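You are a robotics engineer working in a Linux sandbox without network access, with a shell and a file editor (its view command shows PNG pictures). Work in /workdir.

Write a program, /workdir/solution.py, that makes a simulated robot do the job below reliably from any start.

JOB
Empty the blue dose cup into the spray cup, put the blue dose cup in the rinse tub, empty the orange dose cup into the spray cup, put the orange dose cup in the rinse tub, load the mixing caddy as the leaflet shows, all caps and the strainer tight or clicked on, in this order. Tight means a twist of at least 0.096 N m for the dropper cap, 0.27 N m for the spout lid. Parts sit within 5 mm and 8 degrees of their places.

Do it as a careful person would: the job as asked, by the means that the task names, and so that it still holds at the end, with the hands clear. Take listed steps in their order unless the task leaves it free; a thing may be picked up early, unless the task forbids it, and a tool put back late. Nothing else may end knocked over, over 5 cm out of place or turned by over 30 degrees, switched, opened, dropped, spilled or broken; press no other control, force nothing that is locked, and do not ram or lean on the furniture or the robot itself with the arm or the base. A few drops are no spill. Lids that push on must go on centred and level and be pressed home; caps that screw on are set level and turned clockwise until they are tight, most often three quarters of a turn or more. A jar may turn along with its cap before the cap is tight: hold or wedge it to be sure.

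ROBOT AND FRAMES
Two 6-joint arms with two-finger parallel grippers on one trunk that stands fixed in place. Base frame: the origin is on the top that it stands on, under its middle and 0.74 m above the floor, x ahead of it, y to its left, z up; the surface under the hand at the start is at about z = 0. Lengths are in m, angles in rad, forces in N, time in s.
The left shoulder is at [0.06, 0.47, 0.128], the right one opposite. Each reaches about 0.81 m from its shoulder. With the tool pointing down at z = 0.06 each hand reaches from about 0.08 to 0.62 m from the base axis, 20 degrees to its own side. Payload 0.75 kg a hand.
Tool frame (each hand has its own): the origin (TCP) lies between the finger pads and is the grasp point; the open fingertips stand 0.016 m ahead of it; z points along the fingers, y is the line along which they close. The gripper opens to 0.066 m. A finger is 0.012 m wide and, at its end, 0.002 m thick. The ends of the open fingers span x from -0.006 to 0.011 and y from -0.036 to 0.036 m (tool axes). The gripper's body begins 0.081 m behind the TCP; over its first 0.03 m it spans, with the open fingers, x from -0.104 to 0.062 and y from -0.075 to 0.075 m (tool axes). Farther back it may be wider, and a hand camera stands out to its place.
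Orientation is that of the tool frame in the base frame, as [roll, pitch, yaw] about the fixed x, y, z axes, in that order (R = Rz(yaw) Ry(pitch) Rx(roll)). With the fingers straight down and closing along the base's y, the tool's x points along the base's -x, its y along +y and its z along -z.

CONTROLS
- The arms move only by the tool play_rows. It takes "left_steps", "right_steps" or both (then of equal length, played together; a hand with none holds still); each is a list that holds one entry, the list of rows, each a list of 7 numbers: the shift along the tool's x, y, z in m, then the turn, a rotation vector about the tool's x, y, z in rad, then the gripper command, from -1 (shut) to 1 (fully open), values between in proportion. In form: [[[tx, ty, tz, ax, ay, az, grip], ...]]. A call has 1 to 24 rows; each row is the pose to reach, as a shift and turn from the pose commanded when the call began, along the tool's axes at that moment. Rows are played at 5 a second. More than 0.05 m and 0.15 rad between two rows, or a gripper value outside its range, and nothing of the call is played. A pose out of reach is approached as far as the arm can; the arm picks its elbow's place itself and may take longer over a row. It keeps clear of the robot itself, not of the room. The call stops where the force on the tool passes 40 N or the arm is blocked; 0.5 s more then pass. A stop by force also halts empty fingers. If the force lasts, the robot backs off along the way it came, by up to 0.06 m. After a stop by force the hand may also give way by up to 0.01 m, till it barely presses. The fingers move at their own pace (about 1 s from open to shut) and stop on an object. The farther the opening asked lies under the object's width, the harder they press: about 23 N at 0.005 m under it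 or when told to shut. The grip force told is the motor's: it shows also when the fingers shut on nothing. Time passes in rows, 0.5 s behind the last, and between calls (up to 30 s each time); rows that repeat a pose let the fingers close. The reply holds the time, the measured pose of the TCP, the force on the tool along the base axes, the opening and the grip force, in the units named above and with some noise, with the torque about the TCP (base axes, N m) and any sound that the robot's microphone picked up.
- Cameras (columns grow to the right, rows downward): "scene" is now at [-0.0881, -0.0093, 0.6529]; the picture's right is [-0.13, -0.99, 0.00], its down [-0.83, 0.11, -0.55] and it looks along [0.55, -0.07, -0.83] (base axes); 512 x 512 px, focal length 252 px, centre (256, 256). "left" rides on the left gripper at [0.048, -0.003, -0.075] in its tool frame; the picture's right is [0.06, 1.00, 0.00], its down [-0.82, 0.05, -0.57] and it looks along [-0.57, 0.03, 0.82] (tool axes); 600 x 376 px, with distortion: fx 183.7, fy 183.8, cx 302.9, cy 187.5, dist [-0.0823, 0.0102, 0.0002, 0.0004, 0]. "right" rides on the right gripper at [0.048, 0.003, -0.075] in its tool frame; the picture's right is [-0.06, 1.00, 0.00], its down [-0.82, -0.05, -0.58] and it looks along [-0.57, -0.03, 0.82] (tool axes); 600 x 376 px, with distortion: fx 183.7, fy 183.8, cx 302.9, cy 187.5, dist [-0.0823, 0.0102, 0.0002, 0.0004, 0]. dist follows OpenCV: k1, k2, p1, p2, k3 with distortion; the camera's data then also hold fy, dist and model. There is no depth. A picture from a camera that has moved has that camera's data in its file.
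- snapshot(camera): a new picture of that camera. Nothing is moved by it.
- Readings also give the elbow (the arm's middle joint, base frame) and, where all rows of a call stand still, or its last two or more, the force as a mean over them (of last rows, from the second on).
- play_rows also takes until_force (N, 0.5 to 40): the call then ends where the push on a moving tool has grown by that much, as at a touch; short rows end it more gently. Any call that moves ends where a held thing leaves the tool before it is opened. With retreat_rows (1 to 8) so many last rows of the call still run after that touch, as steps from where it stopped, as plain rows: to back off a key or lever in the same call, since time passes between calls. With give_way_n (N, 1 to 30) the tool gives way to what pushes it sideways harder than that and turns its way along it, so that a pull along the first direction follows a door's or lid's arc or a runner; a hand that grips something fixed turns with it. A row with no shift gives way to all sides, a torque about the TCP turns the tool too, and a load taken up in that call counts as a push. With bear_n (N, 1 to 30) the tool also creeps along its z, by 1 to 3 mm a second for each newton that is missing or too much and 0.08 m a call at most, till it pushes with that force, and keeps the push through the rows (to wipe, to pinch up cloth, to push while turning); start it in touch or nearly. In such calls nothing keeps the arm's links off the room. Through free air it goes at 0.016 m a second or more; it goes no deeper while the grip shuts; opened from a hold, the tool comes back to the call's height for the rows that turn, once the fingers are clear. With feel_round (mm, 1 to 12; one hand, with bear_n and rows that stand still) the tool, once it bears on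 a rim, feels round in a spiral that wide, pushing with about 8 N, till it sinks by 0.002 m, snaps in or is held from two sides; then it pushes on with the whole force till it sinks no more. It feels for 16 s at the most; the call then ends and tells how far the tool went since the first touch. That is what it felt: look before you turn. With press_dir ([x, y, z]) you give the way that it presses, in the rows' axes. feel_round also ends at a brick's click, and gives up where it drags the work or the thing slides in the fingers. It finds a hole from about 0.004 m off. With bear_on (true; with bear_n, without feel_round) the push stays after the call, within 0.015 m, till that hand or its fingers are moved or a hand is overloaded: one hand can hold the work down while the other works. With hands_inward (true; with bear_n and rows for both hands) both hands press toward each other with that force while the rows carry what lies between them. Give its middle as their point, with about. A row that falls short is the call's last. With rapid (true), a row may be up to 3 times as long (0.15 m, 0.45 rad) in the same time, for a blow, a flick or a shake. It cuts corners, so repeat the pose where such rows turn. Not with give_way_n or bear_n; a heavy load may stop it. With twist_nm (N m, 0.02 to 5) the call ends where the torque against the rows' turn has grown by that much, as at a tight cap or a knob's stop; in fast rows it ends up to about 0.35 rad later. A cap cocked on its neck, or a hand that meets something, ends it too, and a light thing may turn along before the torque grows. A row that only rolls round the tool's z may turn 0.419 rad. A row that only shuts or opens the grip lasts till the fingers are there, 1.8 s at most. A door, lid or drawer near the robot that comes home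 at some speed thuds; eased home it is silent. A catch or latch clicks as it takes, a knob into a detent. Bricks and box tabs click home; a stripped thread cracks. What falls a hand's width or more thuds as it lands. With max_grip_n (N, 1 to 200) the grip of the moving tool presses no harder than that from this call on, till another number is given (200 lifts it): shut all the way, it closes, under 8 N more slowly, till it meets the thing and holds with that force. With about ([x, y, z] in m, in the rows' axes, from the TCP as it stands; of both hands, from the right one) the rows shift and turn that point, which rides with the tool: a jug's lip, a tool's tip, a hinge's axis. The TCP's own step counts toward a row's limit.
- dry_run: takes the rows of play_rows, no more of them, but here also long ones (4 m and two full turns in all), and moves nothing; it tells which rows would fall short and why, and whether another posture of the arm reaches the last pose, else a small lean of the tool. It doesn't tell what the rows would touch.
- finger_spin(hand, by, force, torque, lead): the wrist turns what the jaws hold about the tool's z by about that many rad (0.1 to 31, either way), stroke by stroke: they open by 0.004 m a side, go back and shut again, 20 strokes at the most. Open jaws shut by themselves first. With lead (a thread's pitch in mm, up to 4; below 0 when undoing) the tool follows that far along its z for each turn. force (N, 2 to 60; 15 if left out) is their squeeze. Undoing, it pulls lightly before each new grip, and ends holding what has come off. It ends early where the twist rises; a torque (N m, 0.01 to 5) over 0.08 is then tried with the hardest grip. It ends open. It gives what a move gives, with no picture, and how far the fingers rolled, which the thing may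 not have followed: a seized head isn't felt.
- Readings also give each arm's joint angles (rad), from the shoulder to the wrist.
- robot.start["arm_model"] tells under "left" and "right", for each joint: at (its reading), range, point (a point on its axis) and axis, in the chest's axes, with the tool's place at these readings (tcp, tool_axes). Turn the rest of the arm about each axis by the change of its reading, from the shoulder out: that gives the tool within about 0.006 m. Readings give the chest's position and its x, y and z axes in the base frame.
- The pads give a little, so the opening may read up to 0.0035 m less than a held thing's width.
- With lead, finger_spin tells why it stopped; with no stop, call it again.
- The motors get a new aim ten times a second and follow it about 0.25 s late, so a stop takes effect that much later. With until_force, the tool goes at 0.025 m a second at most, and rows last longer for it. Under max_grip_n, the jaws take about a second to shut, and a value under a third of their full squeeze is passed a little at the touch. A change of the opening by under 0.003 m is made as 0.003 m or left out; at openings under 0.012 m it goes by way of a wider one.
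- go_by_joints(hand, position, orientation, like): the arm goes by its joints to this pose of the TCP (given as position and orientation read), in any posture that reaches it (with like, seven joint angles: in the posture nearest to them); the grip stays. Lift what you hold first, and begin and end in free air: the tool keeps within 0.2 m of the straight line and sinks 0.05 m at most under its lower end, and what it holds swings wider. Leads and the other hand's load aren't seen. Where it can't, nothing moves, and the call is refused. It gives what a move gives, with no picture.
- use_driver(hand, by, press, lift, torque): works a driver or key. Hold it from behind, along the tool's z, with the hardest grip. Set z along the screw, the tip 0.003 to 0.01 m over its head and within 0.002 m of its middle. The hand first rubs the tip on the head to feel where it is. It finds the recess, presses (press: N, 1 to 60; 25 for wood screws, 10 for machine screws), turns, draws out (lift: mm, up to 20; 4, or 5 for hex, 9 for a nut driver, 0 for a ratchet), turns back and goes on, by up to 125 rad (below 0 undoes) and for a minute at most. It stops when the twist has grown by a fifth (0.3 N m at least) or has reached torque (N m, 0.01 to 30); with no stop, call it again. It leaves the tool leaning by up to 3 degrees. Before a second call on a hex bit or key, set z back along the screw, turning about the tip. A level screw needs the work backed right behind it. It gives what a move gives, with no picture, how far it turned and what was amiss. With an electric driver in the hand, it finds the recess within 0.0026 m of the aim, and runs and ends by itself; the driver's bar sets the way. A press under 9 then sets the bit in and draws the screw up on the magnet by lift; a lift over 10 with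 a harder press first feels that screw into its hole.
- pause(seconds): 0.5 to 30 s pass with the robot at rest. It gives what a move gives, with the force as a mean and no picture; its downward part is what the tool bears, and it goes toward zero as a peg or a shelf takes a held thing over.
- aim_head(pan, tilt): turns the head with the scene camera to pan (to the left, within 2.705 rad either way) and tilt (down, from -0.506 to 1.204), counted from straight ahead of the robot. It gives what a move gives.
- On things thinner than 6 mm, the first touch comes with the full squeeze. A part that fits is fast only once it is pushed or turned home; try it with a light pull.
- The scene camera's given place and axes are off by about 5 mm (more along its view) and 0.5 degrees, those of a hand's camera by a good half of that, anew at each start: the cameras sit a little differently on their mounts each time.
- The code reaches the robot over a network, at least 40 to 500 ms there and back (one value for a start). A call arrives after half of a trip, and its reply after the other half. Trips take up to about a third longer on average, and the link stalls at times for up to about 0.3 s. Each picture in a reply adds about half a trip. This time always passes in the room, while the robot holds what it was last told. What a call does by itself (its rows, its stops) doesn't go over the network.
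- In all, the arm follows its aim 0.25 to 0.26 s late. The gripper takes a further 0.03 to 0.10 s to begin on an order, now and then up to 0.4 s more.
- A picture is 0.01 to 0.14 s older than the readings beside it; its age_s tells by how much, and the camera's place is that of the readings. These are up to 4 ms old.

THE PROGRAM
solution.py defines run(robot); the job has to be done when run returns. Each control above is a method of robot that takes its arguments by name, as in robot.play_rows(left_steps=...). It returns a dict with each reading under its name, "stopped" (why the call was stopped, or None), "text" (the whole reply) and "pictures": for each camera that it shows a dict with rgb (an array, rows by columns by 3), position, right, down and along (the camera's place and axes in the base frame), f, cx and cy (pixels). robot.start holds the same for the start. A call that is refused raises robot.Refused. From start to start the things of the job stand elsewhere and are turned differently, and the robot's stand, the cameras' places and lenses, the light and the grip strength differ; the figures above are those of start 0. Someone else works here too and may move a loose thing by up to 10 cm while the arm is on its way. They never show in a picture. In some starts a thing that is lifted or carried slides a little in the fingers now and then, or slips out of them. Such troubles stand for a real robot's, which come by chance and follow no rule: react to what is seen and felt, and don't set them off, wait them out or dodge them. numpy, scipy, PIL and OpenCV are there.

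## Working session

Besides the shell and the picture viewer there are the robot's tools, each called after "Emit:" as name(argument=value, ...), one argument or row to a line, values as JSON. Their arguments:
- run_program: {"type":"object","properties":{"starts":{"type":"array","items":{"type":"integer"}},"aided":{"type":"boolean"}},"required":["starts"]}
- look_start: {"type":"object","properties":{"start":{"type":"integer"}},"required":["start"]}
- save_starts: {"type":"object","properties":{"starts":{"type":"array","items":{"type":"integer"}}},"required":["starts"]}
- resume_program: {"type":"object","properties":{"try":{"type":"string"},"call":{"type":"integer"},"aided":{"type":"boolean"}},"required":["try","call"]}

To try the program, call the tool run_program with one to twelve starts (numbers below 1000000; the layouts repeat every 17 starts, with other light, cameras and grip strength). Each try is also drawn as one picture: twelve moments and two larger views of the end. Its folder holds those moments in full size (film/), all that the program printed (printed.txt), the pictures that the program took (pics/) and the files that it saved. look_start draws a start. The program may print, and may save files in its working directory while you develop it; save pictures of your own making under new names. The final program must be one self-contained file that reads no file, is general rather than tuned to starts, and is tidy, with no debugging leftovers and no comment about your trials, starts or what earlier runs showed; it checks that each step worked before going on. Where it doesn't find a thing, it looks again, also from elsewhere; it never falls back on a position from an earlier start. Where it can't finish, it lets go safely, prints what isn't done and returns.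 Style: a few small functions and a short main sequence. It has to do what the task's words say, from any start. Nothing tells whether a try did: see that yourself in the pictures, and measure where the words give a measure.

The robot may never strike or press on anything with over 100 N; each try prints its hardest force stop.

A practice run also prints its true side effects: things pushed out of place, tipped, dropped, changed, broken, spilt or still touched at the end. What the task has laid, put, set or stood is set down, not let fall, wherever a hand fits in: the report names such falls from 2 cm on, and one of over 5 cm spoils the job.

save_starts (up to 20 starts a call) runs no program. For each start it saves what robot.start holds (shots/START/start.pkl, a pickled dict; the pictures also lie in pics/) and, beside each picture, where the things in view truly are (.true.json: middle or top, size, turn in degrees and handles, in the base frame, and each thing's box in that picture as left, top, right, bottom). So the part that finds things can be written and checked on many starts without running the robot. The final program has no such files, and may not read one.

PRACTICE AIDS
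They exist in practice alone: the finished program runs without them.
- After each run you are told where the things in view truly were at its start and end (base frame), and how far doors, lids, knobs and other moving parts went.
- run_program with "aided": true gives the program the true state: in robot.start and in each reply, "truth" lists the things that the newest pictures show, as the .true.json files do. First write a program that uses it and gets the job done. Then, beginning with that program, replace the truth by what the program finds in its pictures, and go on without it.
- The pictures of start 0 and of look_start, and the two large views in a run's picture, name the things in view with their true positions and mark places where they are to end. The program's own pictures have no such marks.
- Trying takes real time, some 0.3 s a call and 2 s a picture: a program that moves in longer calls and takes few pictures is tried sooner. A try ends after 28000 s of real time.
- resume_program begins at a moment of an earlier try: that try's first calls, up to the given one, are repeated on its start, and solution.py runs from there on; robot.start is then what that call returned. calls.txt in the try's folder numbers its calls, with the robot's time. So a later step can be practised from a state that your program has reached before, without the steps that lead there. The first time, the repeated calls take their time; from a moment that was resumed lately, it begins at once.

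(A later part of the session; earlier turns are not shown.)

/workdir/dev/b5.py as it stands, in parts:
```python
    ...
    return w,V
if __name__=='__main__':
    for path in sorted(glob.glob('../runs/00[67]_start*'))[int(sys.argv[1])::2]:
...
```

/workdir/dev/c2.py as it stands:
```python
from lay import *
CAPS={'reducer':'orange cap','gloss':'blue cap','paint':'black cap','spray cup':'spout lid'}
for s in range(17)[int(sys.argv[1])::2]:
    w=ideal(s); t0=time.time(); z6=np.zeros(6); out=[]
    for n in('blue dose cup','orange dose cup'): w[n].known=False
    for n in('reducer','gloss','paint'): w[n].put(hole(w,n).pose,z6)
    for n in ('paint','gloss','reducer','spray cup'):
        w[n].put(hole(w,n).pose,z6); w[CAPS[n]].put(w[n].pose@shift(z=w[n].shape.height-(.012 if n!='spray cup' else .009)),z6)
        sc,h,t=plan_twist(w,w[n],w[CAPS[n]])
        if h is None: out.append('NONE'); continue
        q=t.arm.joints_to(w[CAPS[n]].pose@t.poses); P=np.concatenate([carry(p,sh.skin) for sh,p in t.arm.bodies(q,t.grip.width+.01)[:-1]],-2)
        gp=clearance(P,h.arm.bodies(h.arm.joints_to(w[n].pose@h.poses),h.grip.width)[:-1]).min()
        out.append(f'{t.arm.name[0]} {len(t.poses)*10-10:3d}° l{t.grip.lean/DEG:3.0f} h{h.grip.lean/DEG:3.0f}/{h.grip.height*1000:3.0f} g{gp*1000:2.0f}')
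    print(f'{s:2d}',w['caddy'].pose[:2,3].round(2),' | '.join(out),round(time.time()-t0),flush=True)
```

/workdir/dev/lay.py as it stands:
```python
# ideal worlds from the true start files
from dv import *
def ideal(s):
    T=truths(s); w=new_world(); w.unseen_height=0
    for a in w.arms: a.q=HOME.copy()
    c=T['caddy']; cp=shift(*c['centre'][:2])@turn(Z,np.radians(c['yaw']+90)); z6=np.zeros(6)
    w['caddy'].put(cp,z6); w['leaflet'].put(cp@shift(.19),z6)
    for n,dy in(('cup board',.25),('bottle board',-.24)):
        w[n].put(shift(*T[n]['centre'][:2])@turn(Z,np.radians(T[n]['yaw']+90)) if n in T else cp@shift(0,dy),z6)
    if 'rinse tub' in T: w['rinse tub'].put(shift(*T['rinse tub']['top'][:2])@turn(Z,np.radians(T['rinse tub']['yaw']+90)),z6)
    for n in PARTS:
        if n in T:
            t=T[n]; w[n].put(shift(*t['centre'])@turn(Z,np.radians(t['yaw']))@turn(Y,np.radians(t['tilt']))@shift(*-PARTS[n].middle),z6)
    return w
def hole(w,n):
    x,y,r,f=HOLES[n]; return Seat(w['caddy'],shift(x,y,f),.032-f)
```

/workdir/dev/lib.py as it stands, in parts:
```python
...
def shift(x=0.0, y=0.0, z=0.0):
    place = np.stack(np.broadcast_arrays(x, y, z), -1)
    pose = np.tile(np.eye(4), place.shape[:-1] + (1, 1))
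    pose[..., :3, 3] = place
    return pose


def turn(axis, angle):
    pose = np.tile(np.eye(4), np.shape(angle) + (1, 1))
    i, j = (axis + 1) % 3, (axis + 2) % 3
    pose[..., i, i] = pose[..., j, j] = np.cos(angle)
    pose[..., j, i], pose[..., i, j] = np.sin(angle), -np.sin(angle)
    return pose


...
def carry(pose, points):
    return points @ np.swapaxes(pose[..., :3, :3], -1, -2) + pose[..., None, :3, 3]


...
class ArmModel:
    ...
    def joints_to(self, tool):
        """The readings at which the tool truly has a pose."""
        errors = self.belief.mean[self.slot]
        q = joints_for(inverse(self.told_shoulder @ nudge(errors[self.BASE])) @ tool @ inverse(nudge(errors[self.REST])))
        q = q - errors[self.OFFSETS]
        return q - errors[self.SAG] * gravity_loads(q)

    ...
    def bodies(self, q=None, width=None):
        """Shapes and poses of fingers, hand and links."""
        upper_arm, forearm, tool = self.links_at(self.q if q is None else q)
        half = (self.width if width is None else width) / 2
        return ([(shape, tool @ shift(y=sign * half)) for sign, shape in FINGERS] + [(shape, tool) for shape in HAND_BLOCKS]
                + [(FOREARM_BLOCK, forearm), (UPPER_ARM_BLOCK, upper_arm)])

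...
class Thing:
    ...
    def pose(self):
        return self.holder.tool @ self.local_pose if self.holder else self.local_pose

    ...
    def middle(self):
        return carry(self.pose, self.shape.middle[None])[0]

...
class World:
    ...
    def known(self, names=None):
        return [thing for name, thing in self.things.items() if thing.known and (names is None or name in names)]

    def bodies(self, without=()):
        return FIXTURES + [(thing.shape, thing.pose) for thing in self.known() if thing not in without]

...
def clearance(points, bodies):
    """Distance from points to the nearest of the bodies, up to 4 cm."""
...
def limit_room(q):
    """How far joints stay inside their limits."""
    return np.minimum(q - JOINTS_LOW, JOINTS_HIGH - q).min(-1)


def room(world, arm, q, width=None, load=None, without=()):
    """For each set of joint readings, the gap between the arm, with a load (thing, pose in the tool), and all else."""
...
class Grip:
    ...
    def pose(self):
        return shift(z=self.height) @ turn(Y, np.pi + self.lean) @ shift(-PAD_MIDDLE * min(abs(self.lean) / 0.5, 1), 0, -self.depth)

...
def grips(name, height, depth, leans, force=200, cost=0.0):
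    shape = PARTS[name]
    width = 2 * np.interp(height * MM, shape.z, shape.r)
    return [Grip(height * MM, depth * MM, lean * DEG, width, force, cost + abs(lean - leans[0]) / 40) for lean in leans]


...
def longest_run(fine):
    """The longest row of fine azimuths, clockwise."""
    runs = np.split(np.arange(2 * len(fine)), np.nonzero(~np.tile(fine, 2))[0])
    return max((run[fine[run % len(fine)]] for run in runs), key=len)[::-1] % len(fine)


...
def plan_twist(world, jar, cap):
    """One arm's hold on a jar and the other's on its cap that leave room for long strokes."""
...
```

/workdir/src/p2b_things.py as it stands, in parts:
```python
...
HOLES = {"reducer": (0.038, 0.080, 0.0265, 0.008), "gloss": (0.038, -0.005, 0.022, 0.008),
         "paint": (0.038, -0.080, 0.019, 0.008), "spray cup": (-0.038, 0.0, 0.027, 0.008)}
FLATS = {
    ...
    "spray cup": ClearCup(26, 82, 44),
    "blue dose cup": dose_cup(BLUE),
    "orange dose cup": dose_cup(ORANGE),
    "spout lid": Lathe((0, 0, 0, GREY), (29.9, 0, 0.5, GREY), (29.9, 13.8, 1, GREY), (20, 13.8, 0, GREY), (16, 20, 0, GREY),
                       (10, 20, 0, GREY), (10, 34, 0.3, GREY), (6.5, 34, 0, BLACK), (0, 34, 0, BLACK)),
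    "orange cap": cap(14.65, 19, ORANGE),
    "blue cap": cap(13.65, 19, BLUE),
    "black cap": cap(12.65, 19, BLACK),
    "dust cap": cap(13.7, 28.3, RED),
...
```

View /tmp/h.png

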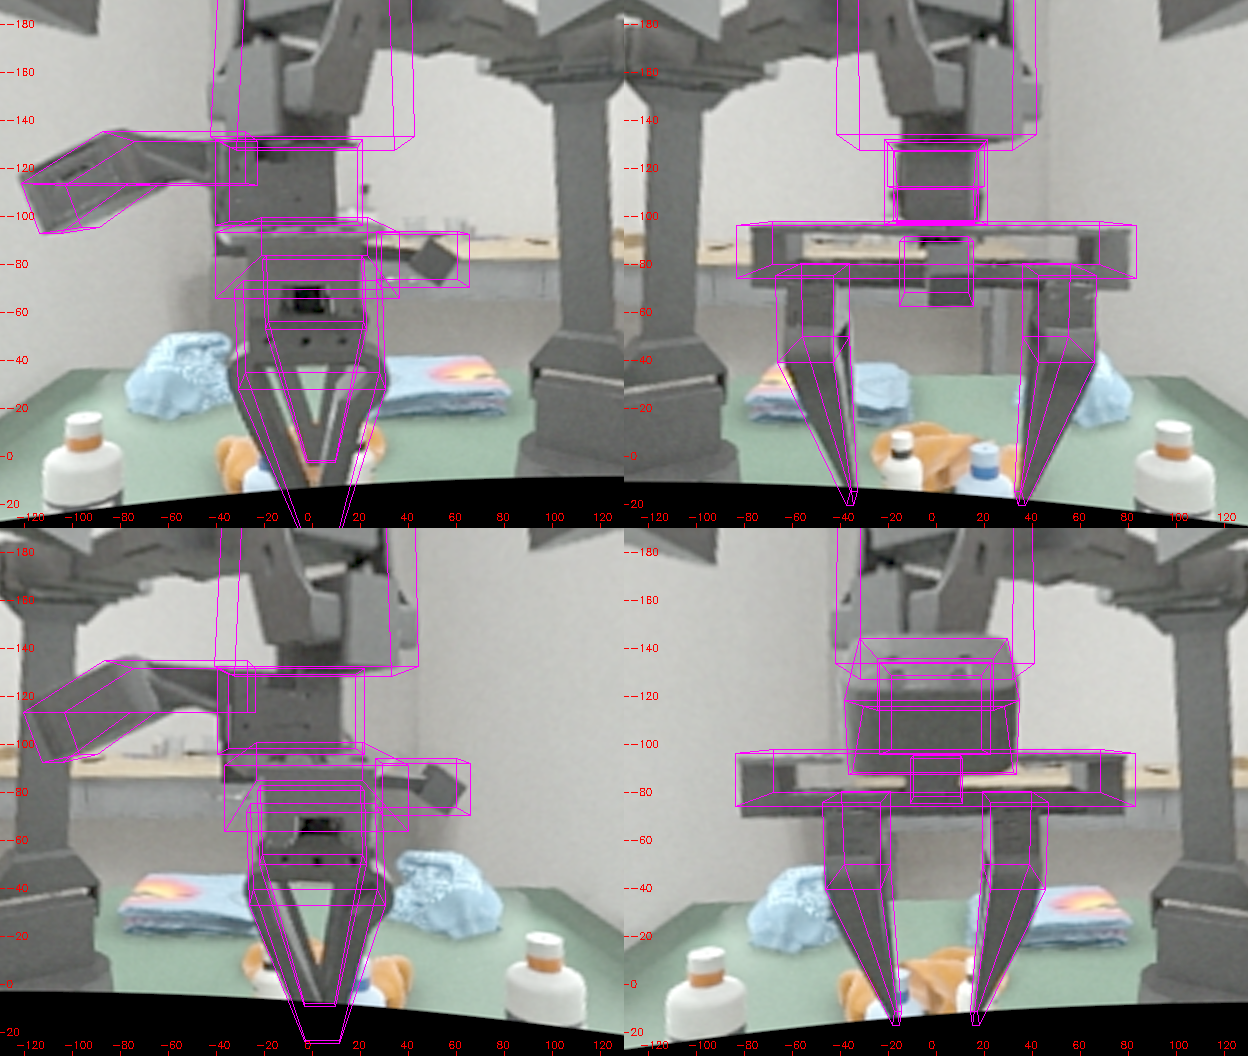

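```bash
cd /workdir/dev; export OMP_NUM_THREADS=1; (python3 c2.py 0 > /tmp/c0.txt & python3 c2.py 1 > /tmp/c1.txt; wait); sort -n /tmp/c0.txt /tmp/c1.txt; cat e6.py
```

```text
 0 [ 0.34 -0.1 ] l  20° l-45 h-70/ 38 g27 | r 120° l 20 h-70/ 62 g16 | r 150° l  0 h-80/ 55 g31 | r  40° l  0 h-70/ 38 g 7 7
 1 [ 0.29 -0.06] r 150° l 30 h-60/ 48 g 7 | r 120° l 20 h-70/ 62 g16 | r 150° l-10 h-80/ 55 g35 | l  40° l  0 h-70/ 38 g 7 8
 2 [0.33 0.05] l 140° l-30 h-70/ 38 g17 | l  80° l 10 h-70/ 62 g15 | l 140° l 20 h-80/ 80 g26 | r  40° l  0 h-70/ 38 g 7 8
 3 [ 0.29 -0.06] r 150° l 30 h-60/ 48 g 7 | r 120° l 20 h-70/ 62 g16 | r 140° l-10 h-80/ 55 g35 | l  40° l  0 h-70/ 38 g 7 8
 4 [ 0.32 -0.1 ] r 110° l 45 h-70/ 60 g 7 | r 120° l 20 h-70/ 62 g16 | r 150° l  0 h-80/ 55 g31 | r  40° l  0 h-70/ 38 g 7 7
 5 [0.34 0.  ] l 100° l-30 h-70/ 38 g19 | r  60° l  0 h-70/ 62 g10 | l 150° l 10 h 70/ 80 g15 | l  40° l  0 h-70/ 38 g 7 7
 6 [ 0.34 -0.05] r 150° l 30 h-60/ 48 g 7 | r  80° l 10 h-70/ 62 g15 | l 150° l  0 h-80/ 80 g16 | l  40° l  0 h-70/ 38 g 7 7
 7 [0.34 0.  ] l 100° l-30 h-70/ 38 g19 | r  90° l  0 h 70/ 80 g 8 | l 150° l  0 h-80/ 80 g16 | l  40° l  0 h-70/ 38 g 7 8
 8 [ 0.29 -0.1 ] r 120° l 45 h-70/ 60 g 7 | r 140° l 30 h-70/ 62 g16 | r 150° l  0 h-80/ 55 g31 | r  40° l  0 h-70/ 38 g 7 7
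 9 [ 0.33 -0.  ] l 100° l-30 h-70/ 38 g19 | r  90° l  0 h 70/ 80 g 8 | l 150° l  0 h-80/ 80 g16 | l  40° l  0 h-70/ 38 g 7 9
10 [ 0.3  -0.04] l  70° l-30 h-70/ 38 g19 | r  80° l 10 h-70/ 62 g15 | l 150° l  0 h-80/ 80 g16 | l  40° l  0 h-70/ 38 g 7 8
11 [ 0.34 -0.01] l  80° l-30 h-70/ 48 g15 | r  90° l  0 h 70/ 80 g 8 | l 150° l  0 h-80/ 80 g16 | l  40° l  0 h-70/ 38 g 7 8
12 [ 0.35 -0.11] NONE | r 120° l 20 h-70/ 62 g16 | r 150° l-10 h-80/ 55 g35 | r  40° l  0 h-70/ 38 g 7 6
13 [ 0.33 -0.05] r 150° l 30 h-60/ 48 g 7 | r  80° l 10 h-70/ 62 g15 | l 150° l  0 h-80/ 80 g16 | r  40° l  0 h-70/ 38 g 7 8
14 [ 0.34 -0.1 ] l  20° l-45 h 60/ 48 g18 | r 120° l 20 h-70/ 62 g16 | r 150° l  0 h-80/ 55 g31 | r  40° l  0 h-70/ 38 g 7 7
15 [0.34 0.  ] l 100° l-30 h-70/ 38 g19 | r  80° l  0 h-80/ 80 g11 | l 150° l  0 h-80/ 80 g16 | l  40° l  0 h-70/ 38 g 7 8
16 [ 0.33 -0.11] l  20° l-45 h 60/ 48 g18 | r 120° l 20 h-70/ 62 g16 | r 150° l  0 h-80/ 55 g31 | r  40° l  0 h-70/ 38 g 7 7
from tr import *
@guarded
def run(robot):
    cell=begin(robot,'012_start0/ck_held.pkl'); w=cell.world; G['R'].n=177
    ho,arm=cell.arms; arm.take_command(); arm.learned*=0
    t=w['blue cap']; b=w['gloss']
    g=[x for x in TWIST_GRIPS['blue cap'] if abs(x.lean-20*DEG)<.01][0]
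    sc,h,tw=plan_twist(w,b,t); note(h.arm.name,short(h.grip),tw.arm.name,short(tw.grip),len(tw.poses))
    axis=t.pose; tw.poses=tw.poses[1:]
    travel(w,arm,arm.joints_to(axis@tw.poses[4]@shift(z=-.03))); cell.look(arm); axis=t.pose; arm.settle(axis@tw.poses[4],.001);arm.follow(arm.joints_to(axis@tw.poses[4::-1]))
    checkpoint(cell,'held')
    def st(tag):
        g=gap(axis@T,arm.tool)
        s=f"{tag} err{(g*1000).round(0)} T{arm.reply[arm.name+'_ft_torque'][2]} {ho.reply[ho.name+'_ft_torque'][2]} {(1000*(arm.command-arm.q)).round(0)}"
        cell.picture(w.head); note(s,tr('gloss')[1:3],tr('blue cap')[:2],tr('caddy')[0][:2],'rel',(tr('gloss')[1]-tr('blue cap')[1])%360)
    for k in range(8):
        T=tw.poses[0]; arm.settle(axis@T,.001); arm.set_fingers(0); st('grip')
        for i in range(2,len(tw.poses),2):
            T=tw.poses[i]; assert arm.follow(arm.joints_to(axis@tw.poses[i-1:i+1]),.02,free=False); st('turn')
        arm.set_fingers(tw.grip.width+.01); arm.follow(arm.joints_to(axis@tw.poses[::-1]))
    checkpoint(cell,'end')
```

```bash
cd /workdir/dev; export OMP_NUM_THREADS=1; cat > c3.py <<'E'
from lay import *
CAPS={'reducer':'orange cap','gloss':'blue cap','paint':'black cap','spray cup':'spout lid'}
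lib.JOINTS_LOW[2]=.36
lib.AZIMUTHS=AZ=turn(Z,np.arange(0,360,5)*DEG)
def setup(s,n):
    w=ideal(s); z6=np.zeros(6)
    for k in('blue dose cup','orange dose cup'): w[k].known=False
    for k in('reducer','gloss','paint')+(('spray cup',) if n=='spray cup' else ()):
        w[k].put(hole(w,k).pose,z6); w[CAPS[k]].put(w[k].pose@shift(z=w[k].shape.height-(.012 if k!='spray cup' else .009)),z6)
    return w
def runs(f):
    r=longest_run(f) if f.any() else []; return len(r)*5-5
if __name__=='__main__':
  for s in (12,0):
    w=setup(s,'paint'); jar,cap=w['paint'],w['black cap']
    for arm in w.arms:
        print(s,arm.name,'cap',end=': ')
        for l in (0,20,-20,30,-30,45,-45,55,-55,65,-65,75,-75):
            g=grips('black cap',12,9,(l,))[0]; q=arm.joints_to(cap.pose@AZ@g.pose); f=limit_room(q)>0; a=runs(f)
            if f.any(): f[f]=room(w,arm,q[f],g.width+.01,without=[jar,cap])>.0015
            print(f'{l}:{a}/{runs(f)}',end=' ')
        for h in (40,50,62):
            print('\n   jar',h,end=': ')
            for l in (30,-30,40,-40,50,-50,60,-60,70,-70,80,-80):
                g=grips('paint',h,9,(l,))[0]; q=arm.joints_to(jar.pose@AZ@g.pose); f=limit_room(q)>0; a=runs(f)
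                if f.any(): f[f]=room(w,arm,q[f],g.width+.012,without=[jar,cap])>.0015
                print(f'{l}:{a}/{runs(f)}',end=' ')
        print()
E
python3 c3.py
```

```text
12 left cap: 0:-5/-5 20:-5/-5 -20:-5/-5 30:-5/-5 -30:-5/-5 45:5/-5 -45:20/5 55:25/5 -55:60/5 65:30/5 -65:25/5 75:35/-5 -75:35/5 
   jar 40: 30:-5/-5 -30:-5/-5 40:-5/-5 -40:-5/-5 50:25/-5 -50:50/-5 60:25/-5 -60:25/-5 70:25/-5 -70:25/-5 80:30/-5 -80:30/-5 
   jar 50: 30:-5/-5 -30:-5/-5 40:-5/-5 -40:-5/-5 50:25/-5 -50:50/-5 60:25/-5 -60:30/-5 70:25/-5 -70:25/-5 80:30/-5 -80:30/-5 
   jar 62: 30:-5/-5 -30:-5/-5 40:-5/-5 -40:-5/-5 50:25/-5 -50:50/-5 60:30/-5 -60:30/-5 70:30/-5 -70:30/-5 80:30/-5 -80:30/-5 
12 right cap: 0:335/335 20:340/340 -20:330/330 30:345/205 -30:330/330 45:130/130 -45:135/135 55:120/120 -55:120/115 65:115/115 -65:115/115 75:105/100 -75:105/95 
   jar 40: 30:350/135 -30:330/170 40:335/140 -40:155/135 50:140/115 -50:140/135 60:125/30 -60:120/105 70:110/-5 -70:105/80 80:105/-5 -80:90/-5 
   jar 50: 30:345/145 -30:330/200 40:335/145 -40:155/145 50:135/135 -50:135/135 60:120/105 -60:120/120 70:115/-5 -70:105/85 80:105/-5 -80:90/-5 
   jar 62: 30:345/160 -30:330/230 40:160/155 -40:160/160 50:130/130 -50:130/130 60:120/115 -60:120/120 70:115/-5 -70:105/90 80:105/-5 -80:95/70 
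0 left cap: 0:-5/-5 20:-5/-5 -20:-5/-5 30:-5/-5 -30:-5/-5 45:15/-5 -45:40/5 55:30/10 -55:70/10 65:30/10 -65:30/10 75:40/-5 -75:40/10 
   jar 40: 30:-5/-5 -30:-5/-5 40:10/-5 -40:30/-5 50:30/-5 -50:65/-5 60:30/-5 -60:30/-5 70:35/-5 -70:35/-5 80:30/-5 -80:30/-5 
   jar 50: 30:-5/-5 -30:-5/-5 40:10/-5 -40:30/-5 50:30/-5 -50:65/-5 60:30/-5 -60:30/-5 70:35/-5 -70:35/-5 80:35/-5 -80:35/-5 
   jar 62: 30:-5/-5 -30:-5/-5 40:10/-5 -40:25/-5 50:30/-5 -50:65/-5 60:30/-5 -60:30/-5 70:30/-5 -70:30/0 80:35/-5 -80:35/-5 
0 right cap: 0:335/335 20:345/345 -20:325/325 30:345/200 -30:325/325 45:135/135 -45:135/135 55:120/120 -55:120/120 65:115/115 -65:115/115 75:105/95 -75:100/90 
   jar 40: 30:345/130 -30:325/170 40:335/135 -40:150/130 50:145/110 -50:145/140 60:125/30 -60:125/105 70:115/-5 -70:105/75 80:105/-5 -80:85/-5 
   jar 50: 30:345/140 -30:325/200 40:335/140 -40:150/140 50:140/135 -50:140/140 60:125/100 -60:125/115 70:115/-5 -70:110/85 80:105/-5 -80:90/-5 
   jar 62: 30:345/155 -30:325/230 40:340/150 -40:155/155 50:135/135 -50:130/130 60:120/110 -60:120/120 70:115/-5 -70:110/85 80:105/-5 -80:90/65 
```

```bash
cd /workdir/dev; export OMP_NUM_THREADS=1; cat > c4.py <<'E'
from lay import *
CAPS={'reducer':'orange cap','gloss':'blue cap','paint':'black cap','spray cup':'spout lid'}
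for s,ang in [(s,a) for s in (12,0,8,6,1,10) for a in (12,22)][int(sys.argv[1])::2]:
    w=ideal(s); t0=time.time(); z6=np.zeros(6); out=[]
    c0=w['caddy'].pose
    w['caddy'].put(c0@shift(0,.08)@turn(Z,-ang*DEG)@shift(0,-.08),z6)
    near=[(t.name,round(1000*float(clearance(carry(t.pose,t.shape.skin),[(w['caddy'].shape,w['caddy'].pose)]).min()))) for t in w.known() if t.name!='caddy']
    for n in('blue dose cup','orange dose cup'): w[n].known=False
    for n in('reducer','gloss','paint'): w[n].put(hole(w,n).pose,z6)
    for n in ('paint','gloss','reducer','spray cup'):
        w[n].put(hole(w,n).pose,z6); w[CAPS[n]].put(w[n].pose@shift(z=w[n].shape.height-(.012 if n!='spray cup' else .009)),z6)
        sc,h,t=plan_twist(w,w[n],w[CAPS[n]])
        if h is None: out.append('NONE'); continue
        q=t.arm.joints_to(w[CAPS[n]].pose@t.poses); P=np.concatenate([carry(p,sh.skin) for sh,p in t.arm.bodies(q,t.grip.width+.01)[:-1]],-2)
        gp=clearance(P,h.arm.bodies(h.arm.joints_to(w[n].pose@h.poses),h.grip.width)[:-1]).min()
        out.append(f'{t.arm.name[0]} {len(t.poses)*10-10:3d}° l{t.grip.lean/DEG:3.0f} h{h.grip.lean/DEG:3.0f}/{h.grip.height*1000:3.0f} g{gp*1000:2.0f}')
    print(f'{s:2d}',ang,c0[:2,3].round(2),round(np.arctan2(c0[1,0],c0[0,0])/DEG),' | '.join(out),[x for x in near if x[1]<15],flush=True)
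E
(python3 c4.py 0 > /tmp/c0.txt & python3 c4.py 1 > /tmp/c1.txt; wait); sort -n /tmp/c0.txt /tmp/c1.txt; python3 - <<'E'
import sys; sys.path.insert(0,'/workdir/dev')
from lay import *
import matplotlib; matplotlib.use('Agg'); import matplotlib.pyplot as plt
f,A=plt.subplots(6,3,figsize=(18,17))
for s,a in zip(range(17),A.flat):
    w=ideal(s)
    for t in w.known():
        P=carry(t.pose,t.shape.skin)[:,:2]; h=ConvexHull(P).vertices; h=np.r_[h,h[0]]; a.plot(-P[h,1],P[h,0],lw=1)
        if t.name in PARTS: a.text(-t.middle[1],t.middle[0],t.name[:3]+t.name[-3:-1],fontsize=7)
    a.set_aspect(1); a.set_xlim(-.55,.6); a.set_ylim(0.02,.62); a.set_title(s)
plt.tight_layout(); plt.savefig('/tmp/l.png',dpi=80)
E
```

```text
 0 12 [ 0.34 -0.1 ] 0 r 120° l 30 h 60/ 48 g 8 | r 120° l 20 h-70/ 62 g16 | r 150° l  0 h-80/ 55 g31 | r  40° l  0 h-70/ 38 g 7 [('strainer', 3)]
 0 22 [ 0.34 -0.1 ] 0 r 150° l 30 h-60/ 48 g 7 | r 120° l 20 h-70/ 62 g16 | r 150° l  0 h-80/ 55 g31 | r  40° l  0 h-70/ 38 g 7 [('cup board', 8), ('strainer', -4)]
 1 12 [ 0.29 -0.06] -2 r 150° l 30 h-60/ 48 g 7 | r 120° l 20 h-70/ 62 g16 | r 150° l  0 h-80/ 55 g31 | l  40° l  0 h-70/ 38 g 7 []
 1 22 [ 0.29 -0.06] -2 l  80° l-30 h-70/ 38 g17 | l 100° l-30 h-70/ 45 g27 | r 150° l  0 h-80/ 55 g31 | l  40° l  0 h-70/ 38 g 7 []
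 6 12 [ 0.34 -0.05] 0 r 150° l 30 h-60/ 48 g 7 | r  80° l 10 h-70/ 62 g15 | l 150° l  0 h-80/ 80 g16 | l  40° l  0 h-70/ 38 g 7 [('spray cup', 12)]
 6 22 [ 0.34 -0.05] 0 r 150° l 30 h-60/ 48 g 7 | r 120° l 20 h-70/ 62 g16 | l 150° l  0 h-80/ 80 g16 | l  40° l  0 h-70/ 38 g 7 [('cup board', 13), ('spray cup', 11)]
 8 12 [ 0.29 -0.1 ] 0 r 150° l 30 h-60/ 48 g 7 | r  80° l 30 h-60/ 45 g17 | r 150° l  0 h-80/ 55 g31 | r  40° l  0 h-70/ 38 g 7 []
 8 22 [ 0.29 -0.1 ] 0 r 150° l 30 h-60/ 48 g 7 | l  70° l-30 h-70/ 45 g27 | r 150° l  0 h-80/ 55 g31 | l  40° l  0 h-70/ 38 g 7 [('cup board', 8), ('spray cup', 8)]
10 12 [ 0.3  -0.04] 2 l  90° l-30 h-70/ 38 g17 | r 120° l 20 h-70/ 62 g16 | l 150° l  0 h-80/ 80 g16 | l  40° l  0 h-70/ 38 g 7 [('cup board', 13)]
10 22 [ 0.3  -0.04] 2 l 100° l-30 h-70/ 38 g17 | l 100° l-30 h-70/ 45 g27 | r 140° l-20 h-80/ 55 g38 | l  40° l  0 h-70/ 38 g 7 [('cup board', 6), ('spray cup', 14)]
12 12 [ 0.35 -0.11] 2 r 110° l 45 h-70/ 60 g 7 | r 120° l 20 h-70/ 62 g16 | r 150° l  0 h-80/ 55 g31 | r  40° l  0 h-70/ 38 g 7 []
12 22 [ 0.35 -0.11] 2 r 150° l 30 h-60/ 48 g 7 | r 120° l 20 h-70/ 62 g16 | r 150° l  0 h-80/ 55 g31 | r  40° l  0 h-70/ 38 g 7 []Traceback (most recent call last):
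  File "<stdin>", line 3, in <module>
ModuleNotFoundError: No module named 'matplotlib'
```

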